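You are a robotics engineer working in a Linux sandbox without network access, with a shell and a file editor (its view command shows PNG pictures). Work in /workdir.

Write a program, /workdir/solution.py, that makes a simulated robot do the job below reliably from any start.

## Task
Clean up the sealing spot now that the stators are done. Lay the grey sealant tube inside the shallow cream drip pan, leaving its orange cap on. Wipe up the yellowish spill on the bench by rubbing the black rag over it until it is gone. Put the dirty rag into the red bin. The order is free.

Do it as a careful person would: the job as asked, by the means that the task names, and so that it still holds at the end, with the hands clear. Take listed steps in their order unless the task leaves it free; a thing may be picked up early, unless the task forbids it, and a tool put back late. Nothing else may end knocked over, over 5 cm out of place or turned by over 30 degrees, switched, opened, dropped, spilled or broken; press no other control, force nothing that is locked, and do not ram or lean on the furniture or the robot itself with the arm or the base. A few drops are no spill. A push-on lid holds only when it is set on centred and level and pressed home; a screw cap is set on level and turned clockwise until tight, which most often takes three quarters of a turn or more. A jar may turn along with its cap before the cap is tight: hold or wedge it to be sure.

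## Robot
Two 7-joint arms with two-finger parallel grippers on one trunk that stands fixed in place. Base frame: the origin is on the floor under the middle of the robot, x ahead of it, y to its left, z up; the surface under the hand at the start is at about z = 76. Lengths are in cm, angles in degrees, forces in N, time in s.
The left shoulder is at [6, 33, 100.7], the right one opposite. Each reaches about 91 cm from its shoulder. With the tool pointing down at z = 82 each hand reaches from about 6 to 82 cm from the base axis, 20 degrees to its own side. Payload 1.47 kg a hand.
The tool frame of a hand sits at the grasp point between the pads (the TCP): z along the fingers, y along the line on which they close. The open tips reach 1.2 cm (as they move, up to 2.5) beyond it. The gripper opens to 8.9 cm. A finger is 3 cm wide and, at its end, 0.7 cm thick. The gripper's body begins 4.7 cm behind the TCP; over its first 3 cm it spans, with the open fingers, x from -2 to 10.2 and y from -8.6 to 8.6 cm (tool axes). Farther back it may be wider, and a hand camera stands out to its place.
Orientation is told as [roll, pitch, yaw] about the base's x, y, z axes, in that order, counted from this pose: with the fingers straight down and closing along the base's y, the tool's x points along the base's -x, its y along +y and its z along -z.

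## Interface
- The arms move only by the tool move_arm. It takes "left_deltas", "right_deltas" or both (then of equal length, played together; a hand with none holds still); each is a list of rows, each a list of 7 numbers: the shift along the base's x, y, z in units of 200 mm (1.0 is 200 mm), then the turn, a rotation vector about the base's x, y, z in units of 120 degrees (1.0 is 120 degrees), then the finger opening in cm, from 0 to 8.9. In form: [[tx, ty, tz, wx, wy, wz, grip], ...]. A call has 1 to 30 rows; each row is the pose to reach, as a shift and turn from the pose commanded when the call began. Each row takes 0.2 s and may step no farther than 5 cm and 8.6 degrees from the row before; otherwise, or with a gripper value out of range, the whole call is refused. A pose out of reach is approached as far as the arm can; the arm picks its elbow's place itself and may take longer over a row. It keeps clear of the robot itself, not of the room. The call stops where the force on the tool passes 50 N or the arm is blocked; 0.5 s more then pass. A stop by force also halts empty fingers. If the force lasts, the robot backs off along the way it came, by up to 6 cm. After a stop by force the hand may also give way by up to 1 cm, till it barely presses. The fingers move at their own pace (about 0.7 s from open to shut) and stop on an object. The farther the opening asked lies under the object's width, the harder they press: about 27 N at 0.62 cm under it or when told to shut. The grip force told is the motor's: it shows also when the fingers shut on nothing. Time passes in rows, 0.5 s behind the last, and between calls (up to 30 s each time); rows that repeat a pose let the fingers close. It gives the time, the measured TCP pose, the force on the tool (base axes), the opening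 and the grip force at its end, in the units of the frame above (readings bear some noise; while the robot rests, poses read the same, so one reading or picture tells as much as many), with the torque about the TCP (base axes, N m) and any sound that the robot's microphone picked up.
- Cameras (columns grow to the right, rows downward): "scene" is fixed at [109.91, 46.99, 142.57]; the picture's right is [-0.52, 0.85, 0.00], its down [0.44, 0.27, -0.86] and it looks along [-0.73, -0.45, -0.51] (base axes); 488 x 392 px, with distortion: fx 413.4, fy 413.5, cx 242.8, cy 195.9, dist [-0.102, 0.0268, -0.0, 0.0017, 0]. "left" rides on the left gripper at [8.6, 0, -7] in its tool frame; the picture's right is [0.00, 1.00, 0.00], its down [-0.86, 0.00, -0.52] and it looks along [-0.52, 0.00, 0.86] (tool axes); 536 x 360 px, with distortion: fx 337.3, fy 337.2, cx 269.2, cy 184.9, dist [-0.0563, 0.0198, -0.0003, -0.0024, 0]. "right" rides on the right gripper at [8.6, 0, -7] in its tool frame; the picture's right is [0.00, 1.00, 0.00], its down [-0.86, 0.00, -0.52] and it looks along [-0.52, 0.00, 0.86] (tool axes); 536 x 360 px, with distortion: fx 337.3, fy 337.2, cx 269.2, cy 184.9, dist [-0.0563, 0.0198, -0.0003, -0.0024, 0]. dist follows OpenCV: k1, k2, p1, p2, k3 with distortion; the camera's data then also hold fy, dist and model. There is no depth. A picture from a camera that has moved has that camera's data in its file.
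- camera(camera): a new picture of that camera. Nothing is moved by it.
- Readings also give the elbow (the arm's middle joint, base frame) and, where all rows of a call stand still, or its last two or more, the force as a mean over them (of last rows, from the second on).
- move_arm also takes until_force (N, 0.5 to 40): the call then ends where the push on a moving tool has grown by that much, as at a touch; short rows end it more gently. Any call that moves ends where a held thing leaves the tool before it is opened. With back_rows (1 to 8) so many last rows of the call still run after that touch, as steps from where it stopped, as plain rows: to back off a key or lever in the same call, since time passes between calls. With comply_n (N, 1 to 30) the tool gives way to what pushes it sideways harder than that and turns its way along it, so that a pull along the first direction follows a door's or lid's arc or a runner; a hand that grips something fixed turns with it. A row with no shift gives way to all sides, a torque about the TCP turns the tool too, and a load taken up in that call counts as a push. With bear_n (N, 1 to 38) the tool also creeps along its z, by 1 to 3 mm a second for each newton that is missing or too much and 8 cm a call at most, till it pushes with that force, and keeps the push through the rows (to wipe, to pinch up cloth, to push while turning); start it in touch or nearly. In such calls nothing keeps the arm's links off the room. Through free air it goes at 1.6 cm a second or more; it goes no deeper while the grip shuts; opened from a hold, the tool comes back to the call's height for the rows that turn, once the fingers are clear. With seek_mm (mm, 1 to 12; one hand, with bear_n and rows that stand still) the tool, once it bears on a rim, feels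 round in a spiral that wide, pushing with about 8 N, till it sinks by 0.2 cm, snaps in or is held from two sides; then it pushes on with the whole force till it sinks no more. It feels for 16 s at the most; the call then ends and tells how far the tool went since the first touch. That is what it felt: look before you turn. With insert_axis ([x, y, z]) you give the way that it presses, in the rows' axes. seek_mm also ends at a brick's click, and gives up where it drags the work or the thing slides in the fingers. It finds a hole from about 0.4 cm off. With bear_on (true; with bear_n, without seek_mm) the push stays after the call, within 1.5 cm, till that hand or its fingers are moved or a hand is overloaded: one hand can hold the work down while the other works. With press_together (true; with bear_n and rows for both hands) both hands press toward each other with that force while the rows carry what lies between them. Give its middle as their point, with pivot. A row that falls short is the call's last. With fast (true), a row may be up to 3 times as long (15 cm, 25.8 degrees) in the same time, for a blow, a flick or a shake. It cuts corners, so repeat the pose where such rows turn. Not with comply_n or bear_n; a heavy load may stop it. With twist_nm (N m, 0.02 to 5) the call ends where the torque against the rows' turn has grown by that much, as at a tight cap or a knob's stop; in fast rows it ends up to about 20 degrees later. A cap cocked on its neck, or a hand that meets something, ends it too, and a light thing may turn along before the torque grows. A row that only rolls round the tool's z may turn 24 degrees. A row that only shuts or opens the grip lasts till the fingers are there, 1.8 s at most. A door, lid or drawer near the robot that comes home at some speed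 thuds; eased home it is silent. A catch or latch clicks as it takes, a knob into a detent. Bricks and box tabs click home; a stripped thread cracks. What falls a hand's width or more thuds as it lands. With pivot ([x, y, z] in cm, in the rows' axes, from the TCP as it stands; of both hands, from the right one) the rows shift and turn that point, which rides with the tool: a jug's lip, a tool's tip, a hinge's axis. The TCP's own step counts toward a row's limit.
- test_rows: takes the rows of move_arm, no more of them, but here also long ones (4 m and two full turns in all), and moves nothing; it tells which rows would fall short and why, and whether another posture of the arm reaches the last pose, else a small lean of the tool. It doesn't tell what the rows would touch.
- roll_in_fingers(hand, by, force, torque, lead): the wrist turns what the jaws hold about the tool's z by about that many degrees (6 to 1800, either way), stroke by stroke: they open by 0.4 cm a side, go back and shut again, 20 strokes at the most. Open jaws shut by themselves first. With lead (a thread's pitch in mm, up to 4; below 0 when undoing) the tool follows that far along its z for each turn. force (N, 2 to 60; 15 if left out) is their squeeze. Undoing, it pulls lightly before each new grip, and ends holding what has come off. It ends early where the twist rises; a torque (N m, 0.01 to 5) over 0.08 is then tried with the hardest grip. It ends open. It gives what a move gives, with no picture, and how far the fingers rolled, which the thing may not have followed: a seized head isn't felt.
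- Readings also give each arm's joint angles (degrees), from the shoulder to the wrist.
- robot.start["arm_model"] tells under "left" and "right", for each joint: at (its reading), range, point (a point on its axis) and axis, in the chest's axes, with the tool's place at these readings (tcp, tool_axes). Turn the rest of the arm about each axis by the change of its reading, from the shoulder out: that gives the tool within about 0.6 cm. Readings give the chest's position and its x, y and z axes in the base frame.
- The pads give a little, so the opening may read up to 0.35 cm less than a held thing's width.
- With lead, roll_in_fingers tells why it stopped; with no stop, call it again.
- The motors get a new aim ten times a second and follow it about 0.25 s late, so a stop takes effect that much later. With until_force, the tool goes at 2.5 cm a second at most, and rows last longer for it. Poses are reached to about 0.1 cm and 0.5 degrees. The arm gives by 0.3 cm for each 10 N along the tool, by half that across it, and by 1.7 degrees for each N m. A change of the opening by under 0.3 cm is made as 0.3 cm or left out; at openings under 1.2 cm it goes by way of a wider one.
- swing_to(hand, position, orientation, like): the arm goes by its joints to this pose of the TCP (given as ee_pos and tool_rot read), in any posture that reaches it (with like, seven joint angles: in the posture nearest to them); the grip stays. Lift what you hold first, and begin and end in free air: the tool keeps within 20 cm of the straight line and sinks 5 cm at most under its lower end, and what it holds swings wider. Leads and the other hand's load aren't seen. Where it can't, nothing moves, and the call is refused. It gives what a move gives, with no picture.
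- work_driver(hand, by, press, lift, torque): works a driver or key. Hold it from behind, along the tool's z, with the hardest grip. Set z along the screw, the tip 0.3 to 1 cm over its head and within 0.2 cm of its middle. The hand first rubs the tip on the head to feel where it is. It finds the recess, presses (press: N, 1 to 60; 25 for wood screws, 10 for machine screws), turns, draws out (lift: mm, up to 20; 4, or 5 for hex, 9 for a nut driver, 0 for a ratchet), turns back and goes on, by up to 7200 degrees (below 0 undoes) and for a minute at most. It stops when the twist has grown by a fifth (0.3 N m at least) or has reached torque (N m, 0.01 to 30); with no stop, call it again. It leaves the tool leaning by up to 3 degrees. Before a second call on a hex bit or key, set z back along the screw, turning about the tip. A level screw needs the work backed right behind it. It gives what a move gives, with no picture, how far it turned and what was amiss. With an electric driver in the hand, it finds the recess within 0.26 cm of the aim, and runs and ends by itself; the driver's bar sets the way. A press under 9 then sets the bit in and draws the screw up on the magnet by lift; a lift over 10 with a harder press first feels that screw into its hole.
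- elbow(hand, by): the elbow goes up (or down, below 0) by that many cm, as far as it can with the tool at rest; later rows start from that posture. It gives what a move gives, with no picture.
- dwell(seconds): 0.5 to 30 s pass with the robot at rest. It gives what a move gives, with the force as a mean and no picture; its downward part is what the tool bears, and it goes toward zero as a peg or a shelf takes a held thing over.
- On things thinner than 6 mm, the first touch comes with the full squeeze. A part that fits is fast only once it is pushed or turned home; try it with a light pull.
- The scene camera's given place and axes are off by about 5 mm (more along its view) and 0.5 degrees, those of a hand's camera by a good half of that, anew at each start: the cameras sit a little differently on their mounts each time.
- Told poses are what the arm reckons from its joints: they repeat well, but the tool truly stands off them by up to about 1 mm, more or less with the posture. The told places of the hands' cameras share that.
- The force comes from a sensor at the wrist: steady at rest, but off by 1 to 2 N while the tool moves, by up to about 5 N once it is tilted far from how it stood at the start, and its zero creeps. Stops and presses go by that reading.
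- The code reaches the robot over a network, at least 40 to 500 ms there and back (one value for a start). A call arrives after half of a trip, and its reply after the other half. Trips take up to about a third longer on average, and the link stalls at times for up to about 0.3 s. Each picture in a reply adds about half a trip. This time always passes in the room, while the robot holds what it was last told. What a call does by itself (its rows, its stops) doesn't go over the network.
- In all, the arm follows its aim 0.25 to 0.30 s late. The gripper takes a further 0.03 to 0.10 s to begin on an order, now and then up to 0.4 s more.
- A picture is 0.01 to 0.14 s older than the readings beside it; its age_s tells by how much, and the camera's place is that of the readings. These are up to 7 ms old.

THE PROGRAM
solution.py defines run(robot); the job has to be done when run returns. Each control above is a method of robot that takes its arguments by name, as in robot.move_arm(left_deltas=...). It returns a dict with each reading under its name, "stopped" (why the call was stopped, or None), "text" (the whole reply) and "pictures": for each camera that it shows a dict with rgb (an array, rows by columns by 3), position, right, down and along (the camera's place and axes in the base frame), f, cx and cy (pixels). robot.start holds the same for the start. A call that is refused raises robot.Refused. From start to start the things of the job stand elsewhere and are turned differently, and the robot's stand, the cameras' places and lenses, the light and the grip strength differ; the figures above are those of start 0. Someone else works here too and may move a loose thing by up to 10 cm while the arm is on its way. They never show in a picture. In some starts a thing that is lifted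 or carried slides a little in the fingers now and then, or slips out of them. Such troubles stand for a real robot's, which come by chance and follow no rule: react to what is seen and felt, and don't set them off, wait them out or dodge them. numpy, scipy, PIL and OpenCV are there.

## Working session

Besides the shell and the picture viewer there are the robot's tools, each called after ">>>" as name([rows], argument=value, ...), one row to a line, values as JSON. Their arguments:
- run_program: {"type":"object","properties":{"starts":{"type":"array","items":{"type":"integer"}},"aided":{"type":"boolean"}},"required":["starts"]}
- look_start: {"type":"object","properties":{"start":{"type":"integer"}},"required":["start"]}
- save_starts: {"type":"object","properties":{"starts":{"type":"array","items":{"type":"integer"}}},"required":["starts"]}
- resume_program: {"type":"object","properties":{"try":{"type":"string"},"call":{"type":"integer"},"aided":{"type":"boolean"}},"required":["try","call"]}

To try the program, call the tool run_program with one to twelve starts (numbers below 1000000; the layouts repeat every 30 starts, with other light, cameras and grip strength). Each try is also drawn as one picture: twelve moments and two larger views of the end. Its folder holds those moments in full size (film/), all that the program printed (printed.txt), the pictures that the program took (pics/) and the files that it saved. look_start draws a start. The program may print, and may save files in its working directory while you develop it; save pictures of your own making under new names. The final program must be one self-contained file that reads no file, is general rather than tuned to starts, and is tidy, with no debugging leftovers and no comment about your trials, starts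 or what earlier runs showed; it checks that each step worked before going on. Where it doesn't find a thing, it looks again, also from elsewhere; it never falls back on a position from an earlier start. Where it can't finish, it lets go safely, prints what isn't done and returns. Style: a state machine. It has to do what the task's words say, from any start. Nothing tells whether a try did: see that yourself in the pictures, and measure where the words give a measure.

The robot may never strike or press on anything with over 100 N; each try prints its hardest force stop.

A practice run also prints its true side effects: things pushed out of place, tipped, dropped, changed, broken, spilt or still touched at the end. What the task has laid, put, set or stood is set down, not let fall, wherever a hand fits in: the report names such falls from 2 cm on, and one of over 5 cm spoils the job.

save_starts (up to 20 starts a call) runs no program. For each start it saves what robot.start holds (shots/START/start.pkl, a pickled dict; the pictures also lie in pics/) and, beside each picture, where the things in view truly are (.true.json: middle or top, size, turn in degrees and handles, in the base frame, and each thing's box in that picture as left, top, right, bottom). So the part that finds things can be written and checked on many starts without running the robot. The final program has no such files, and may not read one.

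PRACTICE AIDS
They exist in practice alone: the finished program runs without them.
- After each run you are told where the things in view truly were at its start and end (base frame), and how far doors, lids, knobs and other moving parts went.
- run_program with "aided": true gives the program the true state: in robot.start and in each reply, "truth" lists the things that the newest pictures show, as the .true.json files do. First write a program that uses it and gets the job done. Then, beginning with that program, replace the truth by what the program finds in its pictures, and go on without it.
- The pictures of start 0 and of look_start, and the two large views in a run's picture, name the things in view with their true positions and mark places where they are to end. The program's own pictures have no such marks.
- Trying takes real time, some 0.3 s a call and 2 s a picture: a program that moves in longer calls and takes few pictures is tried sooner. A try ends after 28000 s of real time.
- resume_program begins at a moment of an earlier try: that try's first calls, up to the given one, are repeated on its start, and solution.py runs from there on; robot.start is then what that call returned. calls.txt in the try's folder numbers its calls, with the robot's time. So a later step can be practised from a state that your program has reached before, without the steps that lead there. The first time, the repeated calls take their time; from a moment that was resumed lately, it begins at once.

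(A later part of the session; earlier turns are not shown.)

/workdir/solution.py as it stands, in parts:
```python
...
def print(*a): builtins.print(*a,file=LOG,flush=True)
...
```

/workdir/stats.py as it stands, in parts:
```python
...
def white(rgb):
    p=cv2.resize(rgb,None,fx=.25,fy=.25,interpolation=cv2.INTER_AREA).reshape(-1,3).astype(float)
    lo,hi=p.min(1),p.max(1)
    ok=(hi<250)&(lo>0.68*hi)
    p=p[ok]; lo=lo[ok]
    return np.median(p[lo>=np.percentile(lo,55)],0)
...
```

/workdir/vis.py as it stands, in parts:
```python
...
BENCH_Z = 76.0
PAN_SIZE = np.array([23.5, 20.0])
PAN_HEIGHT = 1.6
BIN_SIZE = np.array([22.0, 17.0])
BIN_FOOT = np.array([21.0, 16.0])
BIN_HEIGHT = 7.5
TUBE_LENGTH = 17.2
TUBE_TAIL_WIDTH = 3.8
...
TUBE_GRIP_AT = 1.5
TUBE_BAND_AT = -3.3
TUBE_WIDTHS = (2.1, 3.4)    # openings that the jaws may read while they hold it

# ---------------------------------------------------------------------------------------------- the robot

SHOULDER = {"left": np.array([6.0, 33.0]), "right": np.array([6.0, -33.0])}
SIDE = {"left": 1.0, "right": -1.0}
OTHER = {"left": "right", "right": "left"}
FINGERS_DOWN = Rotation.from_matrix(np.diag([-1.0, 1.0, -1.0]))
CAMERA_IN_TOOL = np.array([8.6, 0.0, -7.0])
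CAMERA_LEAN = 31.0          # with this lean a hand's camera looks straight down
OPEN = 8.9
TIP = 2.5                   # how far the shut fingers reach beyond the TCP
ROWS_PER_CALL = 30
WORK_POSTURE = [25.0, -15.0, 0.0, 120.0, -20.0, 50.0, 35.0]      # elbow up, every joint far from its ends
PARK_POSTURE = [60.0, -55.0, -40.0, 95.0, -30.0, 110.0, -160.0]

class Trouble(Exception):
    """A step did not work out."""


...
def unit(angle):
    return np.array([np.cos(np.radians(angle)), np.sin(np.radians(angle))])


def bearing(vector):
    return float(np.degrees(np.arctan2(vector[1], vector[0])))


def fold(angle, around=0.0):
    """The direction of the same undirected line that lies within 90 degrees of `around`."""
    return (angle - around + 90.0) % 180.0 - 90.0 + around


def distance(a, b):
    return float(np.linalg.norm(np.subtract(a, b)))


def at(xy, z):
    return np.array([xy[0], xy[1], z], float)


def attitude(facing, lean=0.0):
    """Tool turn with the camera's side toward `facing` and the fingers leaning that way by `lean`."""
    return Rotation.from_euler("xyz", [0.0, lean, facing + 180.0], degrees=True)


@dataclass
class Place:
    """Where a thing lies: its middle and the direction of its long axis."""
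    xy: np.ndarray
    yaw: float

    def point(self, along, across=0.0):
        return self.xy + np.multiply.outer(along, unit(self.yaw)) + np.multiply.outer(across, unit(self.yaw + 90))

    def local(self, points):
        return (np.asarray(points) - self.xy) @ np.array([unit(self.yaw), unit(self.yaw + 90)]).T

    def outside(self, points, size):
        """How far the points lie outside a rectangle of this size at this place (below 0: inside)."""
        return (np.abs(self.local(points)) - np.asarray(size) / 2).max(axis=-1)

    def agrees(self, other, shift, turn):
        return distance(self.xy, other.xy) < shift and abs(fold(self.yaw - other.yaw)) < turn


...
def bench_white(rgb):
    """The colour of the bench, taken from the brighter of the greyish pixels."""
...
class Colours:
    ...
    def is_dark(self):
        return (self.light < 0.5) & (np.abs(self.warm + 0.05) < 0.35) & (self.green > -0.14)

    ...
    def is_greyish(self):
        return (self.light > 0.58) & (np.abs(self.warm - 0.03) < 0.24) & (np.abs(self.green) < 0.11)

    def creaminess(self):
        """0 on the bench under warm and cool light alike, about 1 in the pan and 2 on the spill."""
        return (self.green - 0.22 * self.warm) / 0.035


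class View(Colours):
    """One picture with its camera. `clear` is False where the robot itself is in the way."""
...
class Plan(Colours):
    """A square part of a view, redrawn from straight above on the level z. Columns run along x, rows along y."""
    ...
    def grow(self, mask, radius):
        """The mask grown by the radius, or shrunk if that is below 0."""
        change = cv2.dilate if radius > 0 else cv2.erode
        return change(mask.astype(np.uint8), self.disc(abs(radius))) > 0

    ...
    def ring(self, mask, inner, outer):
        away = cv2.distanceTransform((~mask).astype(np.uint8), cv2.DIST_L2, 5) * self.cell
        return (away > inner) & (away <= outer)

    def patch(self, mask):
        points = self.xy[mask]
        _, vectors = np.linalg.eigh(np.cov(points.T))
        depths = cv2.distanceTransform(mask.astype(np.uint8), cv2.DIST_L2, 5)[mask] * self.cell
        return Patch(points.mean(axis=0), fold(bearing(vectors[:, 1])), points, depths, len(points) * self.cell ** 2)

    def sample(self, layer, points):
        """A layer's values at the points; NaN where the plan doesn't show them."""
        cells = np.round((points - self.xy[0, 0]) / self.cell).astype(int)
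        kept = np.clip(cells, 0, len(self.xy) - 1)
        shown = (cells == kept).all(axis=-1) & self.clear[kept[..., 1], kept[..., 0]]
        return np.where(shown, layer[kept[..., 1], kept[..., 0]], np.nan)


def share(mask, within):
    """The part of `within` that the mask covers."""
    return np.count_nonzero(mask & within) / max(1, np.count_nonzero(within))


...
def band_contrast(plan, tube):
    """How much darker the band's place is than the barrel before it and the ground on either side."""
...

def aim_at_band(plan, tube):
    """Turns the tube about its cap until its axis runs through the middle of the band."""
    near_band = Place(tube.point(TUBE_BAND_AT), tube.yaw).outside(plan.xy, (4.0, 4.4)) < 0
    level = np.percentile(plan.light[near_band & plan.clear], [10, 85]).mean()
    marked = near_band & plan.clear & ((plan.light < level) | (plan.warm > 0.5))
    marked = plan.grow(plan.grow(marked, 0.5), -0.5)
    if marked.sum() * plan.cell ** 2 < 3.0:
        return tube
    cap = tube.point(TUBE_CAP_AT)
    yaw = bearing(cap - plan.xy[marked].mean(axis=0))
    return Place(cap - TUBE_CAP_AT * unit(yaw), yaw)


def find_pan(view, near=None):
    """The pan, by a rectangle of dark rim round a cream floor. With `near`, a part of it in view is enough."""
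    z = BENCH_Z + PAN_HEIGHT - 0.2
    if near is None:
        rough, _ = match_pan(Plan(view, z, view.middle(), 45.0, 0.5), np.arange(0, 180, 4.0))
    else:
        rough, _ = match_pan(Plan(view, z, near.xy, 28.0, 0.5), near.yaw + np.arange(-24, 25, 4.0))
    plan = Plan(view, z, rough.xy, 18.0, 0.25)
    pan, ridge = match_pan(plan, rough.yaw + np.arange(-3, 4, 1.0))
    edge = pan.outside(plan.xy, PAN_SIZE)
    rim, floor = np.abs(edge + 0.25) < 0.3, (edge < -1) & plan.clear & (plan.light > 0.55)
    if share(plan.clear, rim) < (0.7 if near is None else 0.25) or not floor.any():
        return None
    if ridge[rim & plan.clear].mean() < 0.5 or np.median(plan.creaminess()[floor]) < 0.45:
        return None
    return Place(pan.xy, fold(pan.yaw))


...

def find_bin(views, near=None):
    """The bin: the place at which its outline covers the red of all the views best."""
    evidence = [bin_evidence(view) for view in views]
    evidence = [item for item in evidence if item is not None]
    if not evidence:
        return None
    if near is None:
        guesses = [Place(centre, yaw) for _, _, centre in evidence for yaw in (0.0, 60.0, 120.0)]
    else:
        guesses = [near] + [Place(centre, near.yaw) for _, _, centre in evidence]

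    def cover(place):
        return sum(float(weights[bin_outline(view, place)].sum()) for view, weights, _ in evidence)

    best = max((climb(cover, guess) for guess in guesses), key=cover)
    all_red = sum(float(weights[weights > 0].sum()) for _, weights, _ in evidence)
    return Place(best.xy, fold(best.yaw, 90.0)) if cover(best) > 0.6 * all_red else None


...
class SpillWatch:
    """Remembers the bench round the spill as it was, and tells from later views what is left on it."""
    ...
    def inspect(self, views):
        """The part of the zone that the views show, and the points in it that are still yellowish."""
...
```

```bash
cd /workdir && python3 - <<'E'
import re
p='src/b_vision.py'; s=open(p).read()
s=s.replace('''    if ridge[rim & plan.clear].mean() < 0.5 or np.median(plan.creaminess()[floor]) < 0.45:
        return None
    return Place(pan.xy, fold(pan.yaw))
''','''    if ridge[rim & plan.clear].mean() - ridge[floor].mean() < 0.45:
        return None
    if near is None and np.median(plan.creaminess()[floor]) < 0.45:
        return None
    return Place(pan.xy, fold(pan.yaw))
''')
s=s.replace('''def aim_at_band(plan, tube):''','''def shows_band(view, tube):
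    """Whether the tube's band is where it should be, for close views that don't show the cap."""
    return band_contrast(Plan(view, BENCH_Z + 1.9, tube.xy, 10.0, 0.15), tube) > 0.2


def aim_at_band(plan, tube):''')
s=s.replace('''def find_bin(views, near=None):''','''def dark_share(view, points, z):
    """The part of the visible points on the level z that is as dark as the rag."""
    plan = Plan(view, z, points.mean(axis=0), 16.0, 0.25)
    dark = plan.sample(plan.is_dark().astype(float), points)
    return float(np.nanmean(dark)) if np.isfinite(dark).any() else 0.0


def find_rag_at_bin(view, bin_place):
    """The rag as seen through the bin's mouth, on the level of the rim, and whether it hangs over the rim."""
    plan = Plan(view, BENCH_Z + BIN_HEIGHT, bin_place.xy, 22.0, 0.2)
    edge = bin_place.outside(plan.xy, BIN_SIZE)
    dark = plan.grow(plan.grow(plan.is_dark() & plan.clear & (edge < 4.0), -0.4), 0.4)
    blobs = [blob for blob in plan.blobs(dark, 4.0, 500.0) if share(edge < -0.3, blob) > 0.1]
    if not blobs:
        return None, False
    rag = np.any(blobs, axis=0)
    overhang = rag & (edge > 0.8)
    on_bench = plan.ring(rag, 0.0, 0.5) & plan.is_greyish() & plan.clear & (edge > -1.0)
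    return plan.patch(rag), np.count_nonzero(overhang | on_bench) * plan.cell ** 2 > 1.2


def find_bin(views, near=None):''')
open(p,'w').write(s)
E
cat > src/c_robot.py <<'E'
# ---------------------------------------------------------------------------------------------- the robot

def overlook(xy, height):
    """The pose in which a hand's camera looks straight down on xy from this height above the bench."""
    turn = attitude(0.0, CAMERA_LEAN)
    return Pose(at(xy, BENCH_Z + height) - (turn * FINGERS_DOWN).apply(CAMERA_IN_TOOL), turn)


def parking(hand):
    """The pose in which an idle hand waits at its own side and looks across the bench."""
    roll = Rotation.from_euler("x", -35.0 * SIDE[hand], degrees=True)
    return Pose(np.array([36.0, 62.0 * SIDE[hand], 110.0]), roll)


def box(*ranges):
    return np.stack(np.meshgrid(*ranges), axis=-1).reshape(-1, 3)


class Rig:
    """The robot's moves and cameras, with its latest readings."""

    def __init__(self, robot):
        self.robot = robot
        self.reading = robot.start
        self.grip = {hand: OPEN for hand in SIDE}
        self.white = {name: bench_white(picture["rgb"]) for name, picture in robot.start["pictures"].items()}
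        self.scene_error = np.zeros(2)

    def pose(self, hand):
        return Pose(np.array(self.reading[f"{hand}_ee_pos"], float),
                    Rotation.from_euler("xyz", self.reading[f"{hand}_tool_rot"], degrees=True))

    def height(self, hand):
        return self.pose(hand).position[2]

    def opening(self, hand):
        return self.reading[f"{hand}_opening"]

    def row(self, hand, pose, grip=None):
        here = self.pose(hand)
        shift = (pose.position - here.position) / 20.0
        turn = (pose.turn * here.turn.inv()).as_rotvec(degrees=True) / 120.0
        return [float(value) for value in (*shift, *turn, self.grip[hand] if grip is None else grip)]

    def steps(self, hand, poses, step):
        """The way through the poses, in steps that are short enough for rows."""
        last, way = self.pose(hand), []
        for pose in poses:
            shift, turn = pose.position - last.position, (pose.turn * last.turn.inv()).as_rotvec()
            count = int(np.ceil(max(np.linalg.norm(shift) / step, np.degrees(np.linalg.norm(turn)) / 7.5, 1)))
            way += [Pose(last.position + shift * part, Rotation.from_rotvec(turn * part) * last.turn)
                    for part in np.arange(1, count + 1) / count]
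            last = pose
        return way

    def play(self, hand, rows, **options):
        """One call of move_arm. Tells whether it ended at a touch; any other stop is trouble."""
        self.reading = self.robot.move_arm(**{f"{hand}_deltas": rows}, **options)
        self.grip[hand] = rows[-1][6]
        stopped = self.reading["stopped"]
        if stopped and not ("until_force" in options and "as much as was asked" in stopped):
            raise Trouble(stopped)
        return bool(stopped)

    def reaches(self, hand, *poses):
        reply = self.robot.test_rows(**{f"{hand}_deltas": [self.row(hand, pose) for pose in poses]})
        return "every row is in reach" in reply["text"]

    def confirm(self, hand, pose):
        here = self.pose(hand)
        if distance(here.position, pose.position) > 1.0 or (here.turn * pose.turn.inv()).magnitude() > 0.08:
            raise Trouble(f"the {hand} hand did not get to {np.round(pose.position)}")

    def move(self, hand, *poses, step=4.0, grip=None):
        way = self.steps(hand, poses, step)
        for first in range(0, len(way), ROWS_PER_CALL):
            self.play(hand, [self.row(hand, pose, grip) for pose in way[first:first + ROWS_PER_CALL]])
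        self.confirm(hand, poses[-1])

    def rise(self, hand, z, step=4.0):
        if self.height(hand) < z - 0.5:
            self.move(hand, self.pose(hand).lifted(z), step=step)

    def travel(self, hand, pose, grip=None):
        """Takes an empty hand up, across and down to the pose."""
        self.rise(hand, TRAVEL_Z)
        self.move(hand, pose.lifted(max(pose.position[2], TRAVEL_Z)), pose, grip=grip)

    def swing(self, hand, pose, posture):
        """Goes to the pose by the joints, to take up a known posture."""
        self.rise(hand, SWING_Z)
        self.reading = self.robot.swing_to(hand=hand, position=pose.position.tolist(), like=posture,
                                           orientation=pose.turn.as_euler("xyz", degrees=True).tolist())
        self.confirm(hand, pose)

    def touch(self, hand, z, force):
        """Lowers the hand slowly until it feels the force or gets to z. Tells whether it felt it."""
        way = self.steps(hand, [self.pose(hand).lifted(z)], 0.5)
        for first in range(0, len(way), ROWS_PER_CALL):
            rows = [self.row(hand, pose) for pose in way[first:first + ROWS_PER_CALL]]
            if self.play(hand, rows, until_force=force):
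                return True
        return False

    def set_grip(self, hand, opening, rows=1, **options):
        openings = np.linspace(self.grip[hand], opening, rows + 1)[1:]
        self.play(hand, [[0.0] * 6 + [float(value)] for value in openings], **options)

    def rub(self, hand, points, force):
        """Draws the tool through the points while it bears on the bench."""
        here = self.pose(hand)
        way = self.steps(hand, [Pose(at(xy, here.position[2]), here.turn) for xy in points], 2.5)
        for first in range(0, len(way), ROWS_PER_CALL):
            level = self.height(hand)
            rows = [self.row(hand, pose.lifted(level)) for pose in way[first:first + ROWS_PER_CALL]]
            self.play(hand, rows, bear_n=force)

    def look(self, camera):
        picture = self.robot.camera(camera=camera)["pictures"][camera]
        if camera == "scene":
            picture = {**picture, "position": np.array(picture["position"]) - at(self.scene_error, 0.0)}
        blockers = [part for hand in SIDE for part in self.outline(hand, whole=hand != camera)]
        return View(picture, self.white[camera], blockers)

    def outline(self, hand, whole):
        """Convex sets of points that enclose the fingers and, if `whole`, the gripper and the forearm too."""
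        pose, half = self.pose(hand), self.opening(hand) / 2
        tip = TIP + 0.2 - 1.3 * (2 * half / OPEN) ** 3
        section = ((-0.15, tip), (1.0, tip), (-0.15, -3.0), (3.2, -3.0))
        parts = [pose.points([[x, side * (half + y), z] for x in (-1.7, 1.7) for y, z in section]) for side in (1, -1)]
        if whole:
            elbow = np.array(self.reading[f"{hand}_elbow"]) + box(*[[-7.0, 7.0]] * 3)
            wrist = pose.points(box([-7.0, 7.0], [-7.0, 7.0], [-19.0, -32.0]))
            parts += [pose.points(box([-2.5, 2.5], [-half - 4.5, half + 4.5], [-2.0, -10.0])),
                      pose.points(box([0.0, 11.5], [-3.0, 3.0], [-4.5, -12.0])),
                      pose.points(box([-4.5, 4.5], [-5.0, 5.0], [-6.0, -20.0])),
                      np.concatenate([wrist, elbow])]
        return parts


E
cat > src/d_job.py <<'E'
# ---------------------------------------------------------------------------------------------- planning

def tube_lies_in(tube, pan):
    outline = tube.point(np.array([-0.5, -0.5, 0.5]) * TUBE_LENGTH, np.array([-0.5, 0.5, 0.0]) * TUBE_TAIL_WIDTH)
    return pan.outside(outline, PAN_SIZE).max() < -0.7


def pinch_place(rag, bin_place, pan):
    """Where to pinch the rag: near its middle and across its folds, with the gripper clear of the bin and the pan."""
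    body = np.array([-2.0, -2.0, 2.0, 2.0, 10.5, 10.5]), np.array([-1, 1, -1, 1, -0.35, 0.35]) * (RAG_OPENING / 2 + 4.2)
    tips = np.array([-1.5, 1.5, -1.5, 1.5]), np.array([-1, -1, 1, 1]) * RAG_OPENING / 2

    def room(place, size, points):
        edge = place.outside(points, size) if place else np.array([np.inf])
        return max(edge.min(), -edge.max() - 0.5)

    def cost(place):
        off_cloth = np.linalg.norm(place.point(*tips)[:, None] - rag.points[::3], axis=-1).min(axis=1).mean()
        cramped = (max(0.0, 1.2 - room(bin_place, BIN_SIZE, place.point(*body)))
                   + max(0.0, 1.5 - room(pan, PAN_SIZE, place.point(*tips))))
        return distance(place.xy, rag.xy) + abs(fold(place.yaw - rag.yaw)) / 30 + 2 * off_cloth + 5 * cramped

    inner = rag.points[rag.depths > min(1.5, 0.7 * rag.depths.max())]
    return min((Place(xy, fold(rag.yaw + turn)) for xy in inner[::max(1, len(inner) // 120)]
                for turn in (0, 20, -20, 45, -45, 90)), key=cost)


def rim_pinch_place(rag, bin_place):
    """Where to pinch a rag that hangs over the bin's rim: on the rim, closing along it."""
    edge = np.abs(bin_place.outside(rag.points, BIN_SIZE) + 0.3)
    on_rim = rag.points[edge < edge.min() + 0.4]
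    xy = on_rim[np.linalg.norm(on_rim - on_rim.mean(axis=0), axis=1).argmin()]
    along, across = np.abs(bin_place.local(xy)) - BIN_SIZE / 2
    return Place(xy, fold(bin_place.yaw + (0.0 if along > across else 90.0)))


def lanes(points, stroke, margin, pan):
    """Strokes to and fro over the points, lane by lane across them and back, kept off the pan."""
    frame = Place(points.mean(axis=0), stroke)
    low, high = frame.local(points).min(axis=0) - margin, frame.local(points).max(axis=0) + margin
    across = np.linspace(low[1], high[1], int(np.ceil((high[1] - low[1]) / LANE)) + 1)
    ends = np.array([low[0] - OVERRUN, high[0] + OVERRUN])
    way = [frame.point(along, offset) for k, offset in enumerate([*across, *across[::-1]])
           for along in (ends if k % 2 == 0 else ends[::-1])]
    return [keep_off(xy, pan, PAN_SIZE, 2.0) for xy in way] if pan else way


def keep_off(xy, place, size, gap):
    """The nearest point that lies at least `gap` outside the rectangle."""
    local = place.local(xy)
    side = int(np.argmax(np.abs(local) - size / 2))
    local[side] = np.copysign(max(abs(local[side]), size[side] / 2 + gap), local[side])
    return place.point(*local)


# ---------------------------------------------------------------------------------------------- the job

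class Part(Enum):
    TUBE = "laying the tube in the drip pan"
    SPILL = "wiping up the spill"
    RAG = "putting the rag into the red bin"


class State(Enum):
    PREPARE = auto()
    CHOOSE = auto()
    FIND_TUBE = auto()
    TAKE_TUBE = auto()
    LAY_TUBE = auto()
    FIND_SPILL = auto()
    FIND_RAG = auto()
    TAKE_RAG = auto()
    WIPE = auto()
    CHECK_SPILL = auto()
    BIN_RAG = auto()
    SET_DOWN = auto()
    REVIEW = auto()
    RECOVER = auto()
    FINISH = auto()
    END = auto()


class Job:
    """The state machine. Each state is the method of the same name, which returns the next state."""

    def __init__(self, robot):
        self.rig = Rig(robot)
        self.hand = None            # the working hand; the other one is parked
        self.load = None            # what it holds: Part.TUBE, Part.RAG or None
        self.taken_from = None      # the pose in which the load was picked up
        self.part = Part.TUBE
        self.done, self.reviewed = set(), False
        self.setbacks, self.visits = Counter(), Counter()
        self.tube = self.pan = self.rag = self.bin = self.spill = self.watch = None
        self.pinch = self.residue = None
        self.pinch_z = BENCH_Z
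        self.clean_checks = 0

    def run(self):
        state = State.PREPARE
        while state is not State.END:
            self.visits[state] += 1
            try:
                if self.visits[state] > MAX_VISITS and state not in (State.CHOOSE, State.RECOVER):
                    raise Trouble("tried too often")
                state = getattr(self, state.name.lower())()
            except (Trouble, self.rig.robot.Refused) as trouble:
                print(f"{state.name}: {trouble}")
                self.setbacks[self.part] += 1
                hopeless = sum(self.setbacks.values()) > (len(Part) + 1) * MAX_SETBACKS
                state = State.END if state is State.FINISH else State.FINISH if hopeless else State.RECOVER
        for part in Part:
            print(f"{'Done' if part in self.done else 'NOT done'}: {part.value}")

    # ------------------------------------------------------------------ overall states

    def prepare(self):
        """Parks one hand and takes a first look over the bench with the other."""
        self.rig.move("left", parking("left"))
        self.employ("right")
        view = self.rig.look("right")
        self.tube, self.pan, self.rag = find_tube(view), find_pan(view), find_rag(view)
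        self.spill = find_spill(view, self.pan)
        return State.CHOOSE

    def choose(self):
        pending = [part for part in Part if part not in self.done and self.setbacks[part] < MAX_SETBACKS]
        self.part = pending[0] if pending else None
        if self.load is not None:
            if self.part is None or (self.part is Part.TUBE) != (self.load is Part.TUBE):
                return State.SET_DOWN
            return {Part.TUBE: State.LAY_TUBE, Part.SPILL: State.WIPE, Part.RAG: State.BIN_RAG}[self.part]
        if self.part is None:
            return State.FINISH if self.reviewed or self.setbacks[None] > 1 else State.REVIEW
        if self.part is Part.TUBE:
            return State.FIND_TUBE
        return State.FIND_SPILL if self.part is Part.SPILL and self.watch is None else State.FIND_RAG

    def review(self):
        """Looks at all three results once more, with the hand empty, and reopens any part that doesn't hold."""
        results = {}
        if Part.RAG in self.done:
            results[Part.RAG] = self.rag_at_bin() == "inside"
        if Part.SPILL in self.done:
            self.employ(self.nearer_hand(self.spill.xy))
            self.rig.travel(self.hand, overlook(self.spill.xy, 30.0), grip=OPEN)
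            _, self.residue = self.watch.inspect([self.rig.look(self.hand)])
            results[Part.SPILL] = len(self.residue) == 0
        if Part.TUBE in self.done:
            self.locate_tube_and_pan()
            results[Part.TUBE] = tube_lies_in(self.tube, self.pan)
        failed = {part for part, good in results.items() if not good}
        self.done -= failed
        self.setbacks.update(failed)
        self.reviewed = not failed
        return State.CHOOSE

    def recover(self):
        """Finds out whether the hand still holds its load; if not, it lets go and rises."""
        if self.hand is None:
            return State.PREPARE
        self.rig.reading = self.rig.robot.dwell(seconds=0.5)
        if self.load is not None and not self.holds(self.load):
            self.load = None
        if self.load is None:
            self.rig.set_grip(self.hand, max(self.rig.grip[self.hand], RELEASE_OPENING))
            self.rig.rise(self.hand, TRAVEL_Z)
        return State.CHOOSE

    def set_down(self):
        """Lays the load back on the bench, for the other hand or because its part is given up."""
        level = TUBE_CARRY_Z if self.load is Part.TUBE else RIM_CARRY_Z
        xy = self.taken_from.position[:2]
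        for place, size in ((self.bin, BIN_SIZE), (self.pan, PAN_SIZE)):
            if place and self.load is Part.RAG:
                xy = keep_off(xy, place, size, 8.0)
        above = Pose(at(xy, level), self.taken_from.turn)
        self.rig.rise(self.hand, level)
        self.rig.move(self.hand, above, above.lifted(TUBE_CARRY_Z + 1.0), step=3.0)
        self.rig.touch(self.hand, BENCH_Z + TIP + 0.5, 3.0)
        self.release()
        return State.CHOOSE

    def finish(self):
        """Leaves the hand empty and well above the bench."""
        if self.load is not None:
            self.rig.touch(self.hand, BENCH_Z + TIP, 3.0)
            self.release()
        if self.hand is not None:
            self.rig.rise(self.hand, SWING_Z)
        return State.END

    # ------------------------------------------------------------------ the tube

    def find_tube(self):
        self.locate_tube_and_pan()
        if tube_lies_in(self.tube, self.pan):
            self.done.add(Part.TUBE)
            return State.CHOOSE
        return State.TAKE_TUBE

    def take_tube(self):
        """Goes down on the tube in stages, looking at it at each, and grips its barrel."""
        def over_tube(z):
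            return Pose(at(self.tube.point(TUBE_GRIP_AT), z), attitude(fold(self.tube.yaw)))

        hand = self.hand
        self.rig.travel(hand, over_tube(BENCH_Z + 12.0), grip=TUBE_OPENING)
        self.follow_tube()
        self.rig.move(hand, over_tube(BENCH_Z + 6.5))
        self.follow_tube()
        self.rig.move(hand, over_tube(BENCH_Z + 5.8))
        if self.rig.touch(hand, TUBE_GRIP_Z, 4.0):
            if self.rig.height(hand) > TUBE_GRIP_Z + 1.4:
                raise Trouble("the fingers met something above the tube")
            self.rig.move(hand, over_tube(self.rig.height(hand) + 0.6))
        self.rig.set_grip(hand, TUBE_SQUEEZE)
        self.load, self.taken_from = Part.TUBE, self.rig.pose(hand)
        if not self.holds(Part.TUBE):
            raise Trouble("the fingers missed the tube's barrel")
        return State.LAY_TUBE

    def lay_tube(self):
        """Carries the tube low over the bench and lays it slantwise in the middle of the pan."""
        hand = self.hand
        ahead = TUBE_GRIP_AT * np.cos(np.radians(self.tube.yaw - fold(self.tube.yaw)))
        self.rig.rise(hand, TUBE_CARRY_Z, step=1.5)
        self.follow_pan()
        outward = bearing(self.pan.xy - SHOULDER[hand])
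        facing = min((fold(self.pan.yaw + slant, outward) for slant in (-TUBE_SLANT, TUBE_SLANT)),
                     key=lambda yaw: abs(yaw - outward))
        self.rig.move(hand, Pose(at(self.pan.xy + ahead * unit(facing), TUBE_CARRY_Z), attitude(facing)), step=2.5)
        if self.follow_pan():
            return State.LAY_TUBE
        floor_z = TUBE_GRIP_Z + PAN_FLOOR
        self.rig.touch(hand, floor_z - 1.0, 3.0)
        if self.follow_pan():
            return State.LAY_TUBE
        if self.rig.height(hand) > floor_z + 0.6:
            self.rig.touch(hand, floor_z, 8.0)
        self.release()
        self.tube = Place(self.pan.xy, facing)
        return State.FIND_TUBE

    # ------------------------------------------------------------------ the spill

    def find_spill(self):
        """Looks at the spill from close by and remembers the bench round it."""
        def close_look(view):
            spill = find_spill(view, self.pan)
            return spill and (view, spill)

        for _ in range(2):
            view, self.spill = self.search("the spill", close_look, self.spill, 30.0)
            if distance(view.middle(), self.spill.xy) < 5.0:
                break
        self.watch = SpillWatch(view, self.spill, self.pan)
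        self.residue = self.spill.points
        return State.CHOOSE

    def wipe(self):
        """Rubs the rag over the whole of the spill's place and over any smears beside it."""
        hand = self.hand
        if distance(self.spill.xy, SHOULDER[hand]) > UPRIGHT_REACH:
            return State.SET_DOWN
        self.follow_pan()
        way = lanes(np.concatenate([self.spill.points, self.residue]), self.watch.stroke,
                    0.5 * self.clean_checks, self.pan)
        turn = attitude(self.watch.stroke)
        self.carry(Pose(at(self.spill.xy, RAG_CARRY_Z), turn))
        self.rig.move(hand, Pose(at(self.spill.xy, BENCH_Z + 5.5), turn), step=2.5)
        if not self.rig.touch(hand, BENCH_Z + 1.0, 5.0) or self.rig.height(hand) > BENCH_Z + TIP + 1.5:
            raise Trouble("the rag did not meet the bench where it should")
        self.rig.rub(hand, [*way, self.spill.xy], WIPE_FORCE)
        self.rig.rise(hand, RAG_CARRY_Z, step=2.5)
        return State.CHECK_SPILL

    def check_spill(self):
        """Looks past the rag at the wiped place. It counts as clean once two rounds in a row left nothing."""
        views, shown = [], 0.0
        for offset, height in (((-5.0, 15.0), 28.0), ((-5.0, 21.0), 30.0), ((-11.0, 15.0), 30.0)):
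            self.rig.move(self.hand, overlook(self.spill.xy + np.multiply(offset, (1, -SIDE[self.hand])), height))
            views.append(self.rig.look(self.hand))
            shown, self.residue = self.watch.inspect(views)
            if shown > 0.9 or len(self.residue):
                break
        else:
            shown, self.residue = self.watch.inspect([*views, self.rig.look("scene")])
        if not self.holds(Part.RAG):
            raise Trouble("the rag is no longer in the hand")
        self.clean_checks = 0 if len(self.residue) else self.clean_checks + 1
        if self.clean_checks >= (2 if shown > 0.9 else 4):
            self.done.add(Part.SPILL)
        return State.CHOOSE

    # ------------------------------------------------------------------ the rag

    def find_rag(self):
        """Finds the rag, at the bin or on the bench, and plans where to pinch it."""
        where = self.rag_at_bin()
        if where == "inside" and self.part is Part.RAG:
            self.done.add(Part.RAG)
            return State.CHOOSE
        self.done.discard(Part.RAG)
        if where == "on the rim":
            self.pinch, self.pinch_z = rim_pinch_place(self.rag, self.bin), BENCH_Z + BIN_HEIGHT
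            self.employ(self.nearer_hand(self.pinch.xy))
            return State.TAKE_RAG
        if self.rag:
            self.employ(self.hand_for_rag())
        near = self.rag and self.rag.xy
        for _ in range(2):
            self.rag = self.search("the rag", lambda view: find_rag(view, near), self.rag, 36.0)
            if distance(self.rig.pose(self.hand).position[:2], self.rag.xy) < 12.0:
                break
        self.employ(self.hand_for_rag())
        self.pinch, self.pinch_z = pinch_place(self.rag, self.bin, self.pan), BENCH_Z
        return State.TAKE_RAG

    def take_rag(self):
        """Sets the open fingers on the rag and draws them shut over the surface, which gathers a fold."""
        hand = self.hand
        above = Pose(at(self.pinch.xy, self.pinch_z + 8.0), attitude(self.pinch.yaw))
        self.rig.travel(hand, above, grip=RAG_OPENING)
        near_pinch = self.rag.points[np.linalg.norm(self.rag.points - self.pinch.xy, axis=1) < 9.0]
        if dark_share(self.rig.look(hand), near_pinch, self.pinch_z + 1.2) < 0.75:
            raise Trouble("the rag is no longer where it was")
        self.rig.move(hand, above.lifted(self.pinch_z + 6.0))
        if not self.rig.touch(hand, self.pinch_z + 0.5, 4.0) or self.rig.height(hand) > self.pinch_z + 4.0:
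            raise Trouble("the fingers did not meet the rag where they should")
        self.rig.set_grip(hand, 0.0, rows=7, bear_n=4.0)
        self.load, self.taken_from = Part.RAG, self.rig.pose(hand)
        self.rig.rise(hand, self.pinch_z + RAG_CARRY_Z - BENCH_Z, step=2.0)
        if not self.holds(Part.RAG):
            raise Trouble("the rag did not come up with the fingers")
        return State.CHOOSE

    def bin_rag(self):
        """Lowers the rag into the middle of the bin, looking at the bin on the way, and lets go on its floor."""
        hand = self.hand
        self.follow_bin()
        turn = self.turn_for_bin()
        if turn is None:
            if hand == self.nearer_hand(self.bin.xy):
                raise Trouble("the bin is out of reach")
            self.rag = None
            return State.SET_DOWN
        above = Pose(at(self.bin.xy, RIM_CARRY_Z), turn)
        self.rig.rise(hand, RIM_CARRY_Z)
        self.carry(above)
        for z in (BENCH_Z + 16.0, BENCH_Z + 11.0):
            if self.follow_bin():
                return State.BIN_RAG
            self.rig.move(hand, above.lifted(z), step=2.0)
        if self.follow_bin():
            return State.BIN_RAG
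        self.rig.touch(hand, BIN_RELEASE_Z, 4.0)
        if self.follow_bin():
            return State.BIN_RAG
        if self.rig.height(hand) > BIN_RELEASE_Z + 2.0:
            raise Trouble("the hand met something above the bin's floor")
        self.release()
        return State.FIND_RAG

    # ------------------------------------------------------------------ hands

    @staticmethod
    def nearer_hand(xy):
        return min(SIDE, key=lambda hand: distance(xy, SHOULDER[hand]))

    def hand_for_rag(self):
        """The hand that should take the rag: the one that can use it, if it gets at it."""
        if self.part is Part.SPILL:
            wanted = self.nearer_hand(self.spill.xy)
        else:
            wanted = self.nearer_hand(self.bin.xy) if self.visits[State.SET_DOWN] else self.hand
        return wanted if distance(self.rag.xy, SHOULDER[wanted]) < UPRIGHT_REACH else OTHER[wanted]

    def employ(self, hand):
        """Makes this the working hand, high over its side of the bench, and parks the other."""
        if hand != self.hand:
            if self.hand is not None:
                self.rig.swing(self.hand, parking(self.hand), PARK_POSTURE)
            self.rig.swing(hand, self.lookouts(hand)[0], WORK_POSTURE)
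            self.hand = hand

    def holds(self, load):
        opening = self.rig.opening(self.hand)
        if load is Part.TUBE:
            return TUBE_WIDTHS[0] < opening < TUBE_WIDTHS[1]
        return RAG_WIDTHS[0] < opening < RAG_WIDTHS[1]

    def release(self):
        self.rig.set_grip(self.hand, RELEASE_OPENING, rows=3)
        self.load = None
        self.rig.rise(self.hand, RIM_CARRY_Z, step=2.5)

    def carry(self, goal):
        """Takes the hanging rag to the goal, passing in front of the pan and not over it."""
        here = self.rig.pose(self.hand).position
        way = [goal]
        if self.pan and self.pan.outside(np.linspace(here[:2], goal.position[:2], 12), PAN_SIZE).min() < 3.0:
            front = self.pan.xy[0] - PAN_SIZE.max() / 2 - 5.0
            way = [Pose(np.array([min(front, x), y, goal.position[2]]), goal.turn) for x, y, _ in (here, goal.position)]
            way.append(goal)
        self.rig.move(self.hand, *way, step=3.0)

    def turn_for_bin(self):
        """The most upright tool turn, lengthwise in the bin, with which the hand gets there; None if none does."""
        outward = bearing(self.bin.xy - SHOULDER[self.hand])
        lengthwise = fold(self.bin.yaw, outward)
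        beyond = self.bin.xy + 1.5 * unit(outward)
        for lean in (0.0, 12.0, 24.0, 32.0, 40.0):
            for twist in (10.0, 25.0):
                turn = attitude(lengthwise + np.clip(outward - lengthwise, -twist, twist), lean)
                if self.rig.reaches(self.hand, *(Pose(at(beyond, z), turn) for z in (RIM_CARRY_Z, BIN_RELEASE_Z))):
                    return turn
        return None

    # ------------------------------------------------------------------ looking

    @staticmethod
    def lookouts(hand):
        return [overlook((x, y * SIDE[hand]), height) for x, y, height in LOOKOUTS]

    def search(self, name, finder, near, height):
        """Looks for a thing from above where it was last seen, then from the lookouts."""
        poses = [overlook(near.xy, height)] if near else []
        for pose in poses + self.lookouts(self.hand):
            if self.rig.reaches(self.hand, pose):
                self.rig.travel(self.hand, pose, grip=OPEN)
                found = finder(self.rig.look(self.hand))
                if found:
                    return found
        raise Trouble(f"can't find {name}")

    def locate_tube_and_pan(self):
        """Finds both afresh, and learns from the pan by how much the scene camera is off."""
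        def both(view):
            seen["the tube"] = find_tube(view) or seen["the tube"]
            seen["the pan"] = find_pan(view) or seen["the pan"]
            return all(seen.values())

        seen = {"the tube": None, "the pan": None}
        known = [place.xy for place in (self.tube, self.pan) if place]
        middle = Place(np.mean(known, axis=0), 0.0) if known else None
        if middle:
            self.employ(self.nearer_hand(middle.xy))
        self.search("the tube and the pan", both, middle, 42.0)
        self.tube, self.pan = seen.values()
        from_scene = find_pan(self.rig.look("scene"), self.pan)
        if from_scene and from_scene.agrees(self.pan, 4.0, 6.0):
            self.rig.scene_error += from_scene.xy - self.pan.xy

    def follow_tube(self):
        view = self.rig.look(self.hand)
        seen = find_tube(view)
        if seen and seen.agrees(self.tube, 2.0, 12.0):
            self.tube = seen
        elif seen or not shows_band(view, self.tube):
            self.tube = seen or self.tube
            raise Trouble("the tube is no longer where it was")

    def follow_pan(self):
        """Looks at the pan again. Tells whether it has been moved."""
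        if self.pan is None:
            return False
        seen = find_pan(self.rig.look("scene"), self.pan) or find_pan(self.rig.look(self.hand), self.pan)
        moved = seen is not None and not seen.agrees(self.pan, 1.2, 6.0)
        if moved:
            self.pan = seen
        return moved

    def follow_bin(self):
        """Looks at the bin again. Tells whether it has been moved."""
        views = [self.rig.look(hand) for hand in SIDE]
        seen = find_bin(views, self.bin) or find_bin([self.rig.look("scene")], self.bin)
        if seen is None and self.load is None:
            seen = self.search("the bin", lambda view: find_bin([view]), self.bin, 40.0)
        if seen is None:
            raise Trouble("can't see the bin")
        moved = self.bin is None or not seen.agrees(self.bin, 1.8, 10.0)
        self.bin, self.bin_views = seen if moved else self.bin, views
        return moved

    def rag_at_bin(self):
        """Whether the rag is "inside" the bin, "on the rim" or "elsewhere"."""
        self.follow_bin()
        views = sorted(self.bin_views, key=lambda view: distance(view.origin[:2], self.bin.xy))
        sights = [sight for sight in (find_rag_at_bin(view, self.bin) for view in views) if sight[0]]
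        if not sights:
            return "elsewhere"
        self.rag, hangs_over = sights[0]
        return "on the rim" if hangs_over else "inside"


def run(robot):
    Job(robot).run()
E
python3 - <<'E'
p='/workdir/src/a_head.py'; s=open(p).read()
s=s.replace('''PAN_HEIGHT = 1.6
''','''PAN_HEIGHT = 1.6
PAN_FLOOR = 0.45
''')
s=s.replace('''TUBE_WIDTHS = (2.1, 3.4)    # openings that the jaws may read while they hold it
''','''TUBE_WIDTHS = (2.1, 3.4)    # openings that the jaws may read while they hold it
RAG_WIDTHS = (0.1, 2.5)
''')
s=s.replace('''

class Trouble(Exception):''','''
# ---------------------------------------------------------------------------------------------- the method

UPRIGHT_REACH = 69.0        # from a shoulder, with the fingers straight down on the bench
LOOKOUTS = [(52.0, 12.0, 48.0), (50.0, -8.0, 40.0), (50.0, 32.0, 44.0), (64.0, 10.0, 40.0), (42.0, 10.0, 36.0)]
SWING_Z = BENCH_Z + 28.0
TRAVEL_Z = BENCH_Z + 16.0
TUBE_OPENING = 6.0
TUBE_SQUEEZE = 1.8
TUBE_GRIP_Z = BENCH_Z + 2.85
TUBE_CARRY_Z = TUBE_GRIP_Z + 4.0
TUBE_SLANT = 35.0           # to the pan's long side, which leaves the most room all round
RAG_OPENING = 6.5
RAG_CARRY_Z = BENCH_Z + 13.0
RIM_CARRY_Z = BENCH_Z + 20.0
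BIN_RELEASE_Z = BENCH_Z + 4.2
RELEASE_OPENING = 4.5
WIPE_FORCE = 10.0
LANE = 1.1
OVERRUN = 2.0               # how far the strokes go beyond the spill
MAX_SETBACKS = 6            # for each part of the job
MAX_VISITS = 16             # for each state


class Trouble(Exception):''')
s=s.replace('''@dataclass
class Place:''','''@dataclass
class Pose:
    """A tool pose. The turn is counted from the fingers straight down."""
    position: np.ndarray
    turn: Rotation

    def lifted(self, z):
        return Pose(at(self.position, z), self.turn)

    def points(self, in_tool):
        return self.position + (self.turn * FINGERS_DOWN).apply(in_tool)


@dataclass
class Place:''')
open(p,'w').write(s)
E
cat > src/e_debug.py <<'E'

# ---- development only
import builtins, pickle, time as _time
_LOG = open('log.txt', 'w')
def _log(*a): builtins.print(*a, file=_LOG, flush=True)
def _f(p): return None if p is None else f"({p.xy[0]:.1f},{p.xy[1]:.1f},{p.yaw:.0f})"
_SHOTS = []
class _Spy:
    def __init__(s, r): s._r = r; s.start = r.start; s.Refused = r.Refused; s.n = 0
    def __getattr__(s, k):
        f = getattr(s._r, k)
        def g(**kw):
            s.n += 1
            try: o = f(**kw)
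            except Exception as e: _log('   ', s.n, k, 'EXC', e); raise
            if k == 'test_rows': _log('   ', s.n, k, o['text'][:150].replace('\n', ' '))
            elif k != 'camera':
                h = kw.get('hand') or ('left' if 'left_deltas' in kw else 'right')
                extra = [l[:260] for l in o['text'].split('\n') if l and not l.startswith(('left', 'right', 'chest', 'time_s')) and 'as much as was' not in l]
                _log('   ', s.n, k, h[0], len(kw.get(h + '_deltas', [])), {a: b for a, b in kw.items() if a in ('until_force', 'bear_n')} or '', 't', o['time_s'], [round(a, 1) for a in o[h + '_ee_pos']], [round(a) for a in o[h + '_tool_rot']], 'F', o[h + '_contact_force'], 'w', o[h + '_opening'], o[h + '_finger_force'], 'j', [round(a) for a in o[h + '_joint angles']], 'TOUCH' if o['stopped'] else '', extra or '')
            return o
        return g
def _wrap(name):
    f = getattr(Job, name)
    def g(s):
        _log(name.upper(), 'tube', _f(s.tube), 'pan', _f(s.pan), 'rag', _f(s.rag), 'bin', _f(s.bin), 'spill', _f(s.spill), 'pinch', _f(s.pinch), 'res', None if s.residue is None else len(s.residue), 'clean', s.clean_checks)
        s.rig.tag = name
        try: return f(s)
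        except Exception as e: _log('  TROUBLE', repr(e)); raise
    setattr(Job, name, g)
for _s in State:
    if _s not in (State.END, State.CHOOSE): _wrap(_s.name.lower())
_look = Rig.look
def _look2(s, c):
    v = _look(s, c)
    _SHOTS.append(dict(tag=s.tag, cam=c, n=s.robot.n, pic=v.picture, white=s.white[c], read={k: x for k, x in s.reading.items() if k not in ('pictures', 'truth', 'text')}))
    return v
Rig.look = _look2
def run(robot):
    job = Job(_Spy(robot))
    try: job.run()
    finally:
        builtins.print('visits', {k.name: v for k, v in job.visits.items() if v > 1 and k is not State.CHOOSE}, 't', job.rig.reading['time_s'])
        for e in _SHOTS: e['pic'] = {**e['pic'], 'rgb': cv2.imencode('.png', e['pic']['rgb'])[1]}
        pickle.dump(_SHOTS, open('shots.pkl', 'wb'))
E
cat > build.sh <<'E'
#!/bin/bash
cd /workdir
cat src/a_head.py src/b_vision.py src/c_robot.py src/d_job.py > clean.py
cp clean.py vis.py
if [ "$1" = final ]; then cp clean.py solution.py; else cat clean.py src/e_debug.py $2 > solution.py; fi
python3 -c "import ast;ast.parse(open('solution.py').read())" && python3 -m pyflakes clean.py 2>/dev/null; awk 'length>120{print FILENAME": "FNR" too long"}' clean.py; wc -l clean.py
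E
chmod +x build.sh; ./build.sh; df -h /workdir | tail -1
```

```text
1176 clean.py
/dev/vda        252G  1.8G   80G   3% /
```

```bash
cd /workdir && sed -i 's/State\.FIND_/State.SEEK_/g; s/^    FIND_\(TUBE\|SPILL\|RAG\) = auto/    SEEK_\1 = auto/; s/def find_tube(self)/def seek_tube(self)/; s/def find_spill(self)/def seek_spill(self)/; s/def find_rag(self)/def seek_rag(self)/' src/d_job.py && ./build.sh
```

```text
1176 clean.py
```

>>> run_program(starts=[3])

```text
start 3: the program ran to its end; ended at 193 s after 98 calls; force stops 0; side effects: none; picture: runs/010_start3/film.png
truly, at the start (base frame, cm): sealant tube middle [44.3, -18.0, 77.2], turned 0.0 degrees; drip pan middle [62.8, -9.0, 76.8], turned -88.0 degrees; rag middle [45.0, 1.9, 76.9], its own corners [[37.1, 3.0, 76.1], [38.3, -6.1, 76.6], [53.6, 2.8, 77.0], [51.6, 8.3, 76.0]], 59% lying open; reject bin middle [43.8, 22.5, 79.7], turned -95.0 degrees; sealed stator middle [44.0, -45.2, 80.2], turned 157.0 degrees; bare stator middle [55.0, -45.4, 80.2], turned -90.0 degrees; bare stator middle [43.8, -45.6, 77.4], turned -109.0 degrees; nozzle cap middle [51.1, -18.0, 77.8], turned 0.0 degrees; bare stator middle [54.8, -45.6, 77.4], turned -58.0 degrees; bare stator middle [66.0, -45.5, 80.2], turned 160.0 degrees; sealed stator middle [44.0, -57.5, 80.2], turned -62.0 degrees; bare stator middle [65.8, -45.5, 77.4], turned -7.0 degrees; sealed stator middle [54.9, -57.4, 80.2], turned -28.0 degrees; bare stator middle [43.8, -57.6, 77.4], turned 28.0 degrees; upper stator tray middle [60.4, -57.4, 80.5], turned -90.0 degrees; bare stator middle [54.8, -57.6, 77.4], turned 79.0 degrees
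truly, at the end (base frame, cm): sealant tube middle [63.0, -9.1, 77.5], turned 58.0 degrees; drip pan middle [62.7, -9.0, 76.8], turned -88.0 degrees; rag middle [43.7, 22.7, 77.7], its own corners [[41.9, 19.0, 76.4], [44.2, 16.7, 76.4], [47.4, 24.2, 76.4], [41.9, 26.7, 76.4]], 26% lying open; reject bin middle [43.8, 22.5, 79.7], turned -95.0 degrees; nozzle cap middle [66.6, -3.3, 78.1], turned 58.0 degrees; rubber stamp middle [41.0, 69.0, 79.9], turned -86.0 degrees; solvent spray trigger middle [85.0, 12.1, 98.5], turned to -0.0 degrees (shut 0.0, open 20.0); pad of batch slips middle [42.5, 54.0, 76.4], turned -86.0 degrees; grooved block middle [65.0, 8.0, 76.5], turned -90.0 degrees; parts brush middle [82.0, -5.0, 77.7], turned -82.0 degrees; solvent spray middle [85.5, 8.5, 89.5], turned -82.0 degrees; wash beaker middle [85.0, -18.0, 80.7], turned -90.0 degrees; ink pad middle [58.5, 66.5, 76.8], turned -90.0 degrees; marker pen middle [57.0, 53.5, 76.9], turned -8.0 degrees; test button middle [61.0, 22.0, 81.4], slid to -0.0 (shut 0.0, open 0.4); tester power switch middle [65.8, 27.0, 82.2], turned to -0.0 degrees (shut 0.0, open 50.0)
truly, parts that move: solvent spray trigger turns from 0 (shut) to 20 (open) degrees: -0 at the start, -0 to -0 on the way, -0 at the end; test button slides from 0 (shut) to 4 (open) mm: -0 at the start, -0 to -0 on the way, -0 at the end; tester power switch turns from 0 (shut) to 50 (open) degrees: -0 at the start, -0 to -0 on the way, -0 at the end; tester lid turns from 0 (shut) to 95 (open) degrees: -0 at the start, -0 to -0 on the way, -0 at the end; contact pad slides from 0 (shut) to 3 (open) mm: -0 at the start, -0 to -0 on the way, -0 at the end; tool drawer slides from 0 (shut) to 300 (open) mm: 0 at the start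, 0 to 0 on the way, 0 at the end
Done: laying the tube in the drip pan
Done: wiping up the spill
Done: putting the rag into the red bin
visits {'SEEK_TUBE': 2, 'SEEK_RAG': 2, 'WIPE': 3, 'CHECK_SPILL': 3} t 191.3
```

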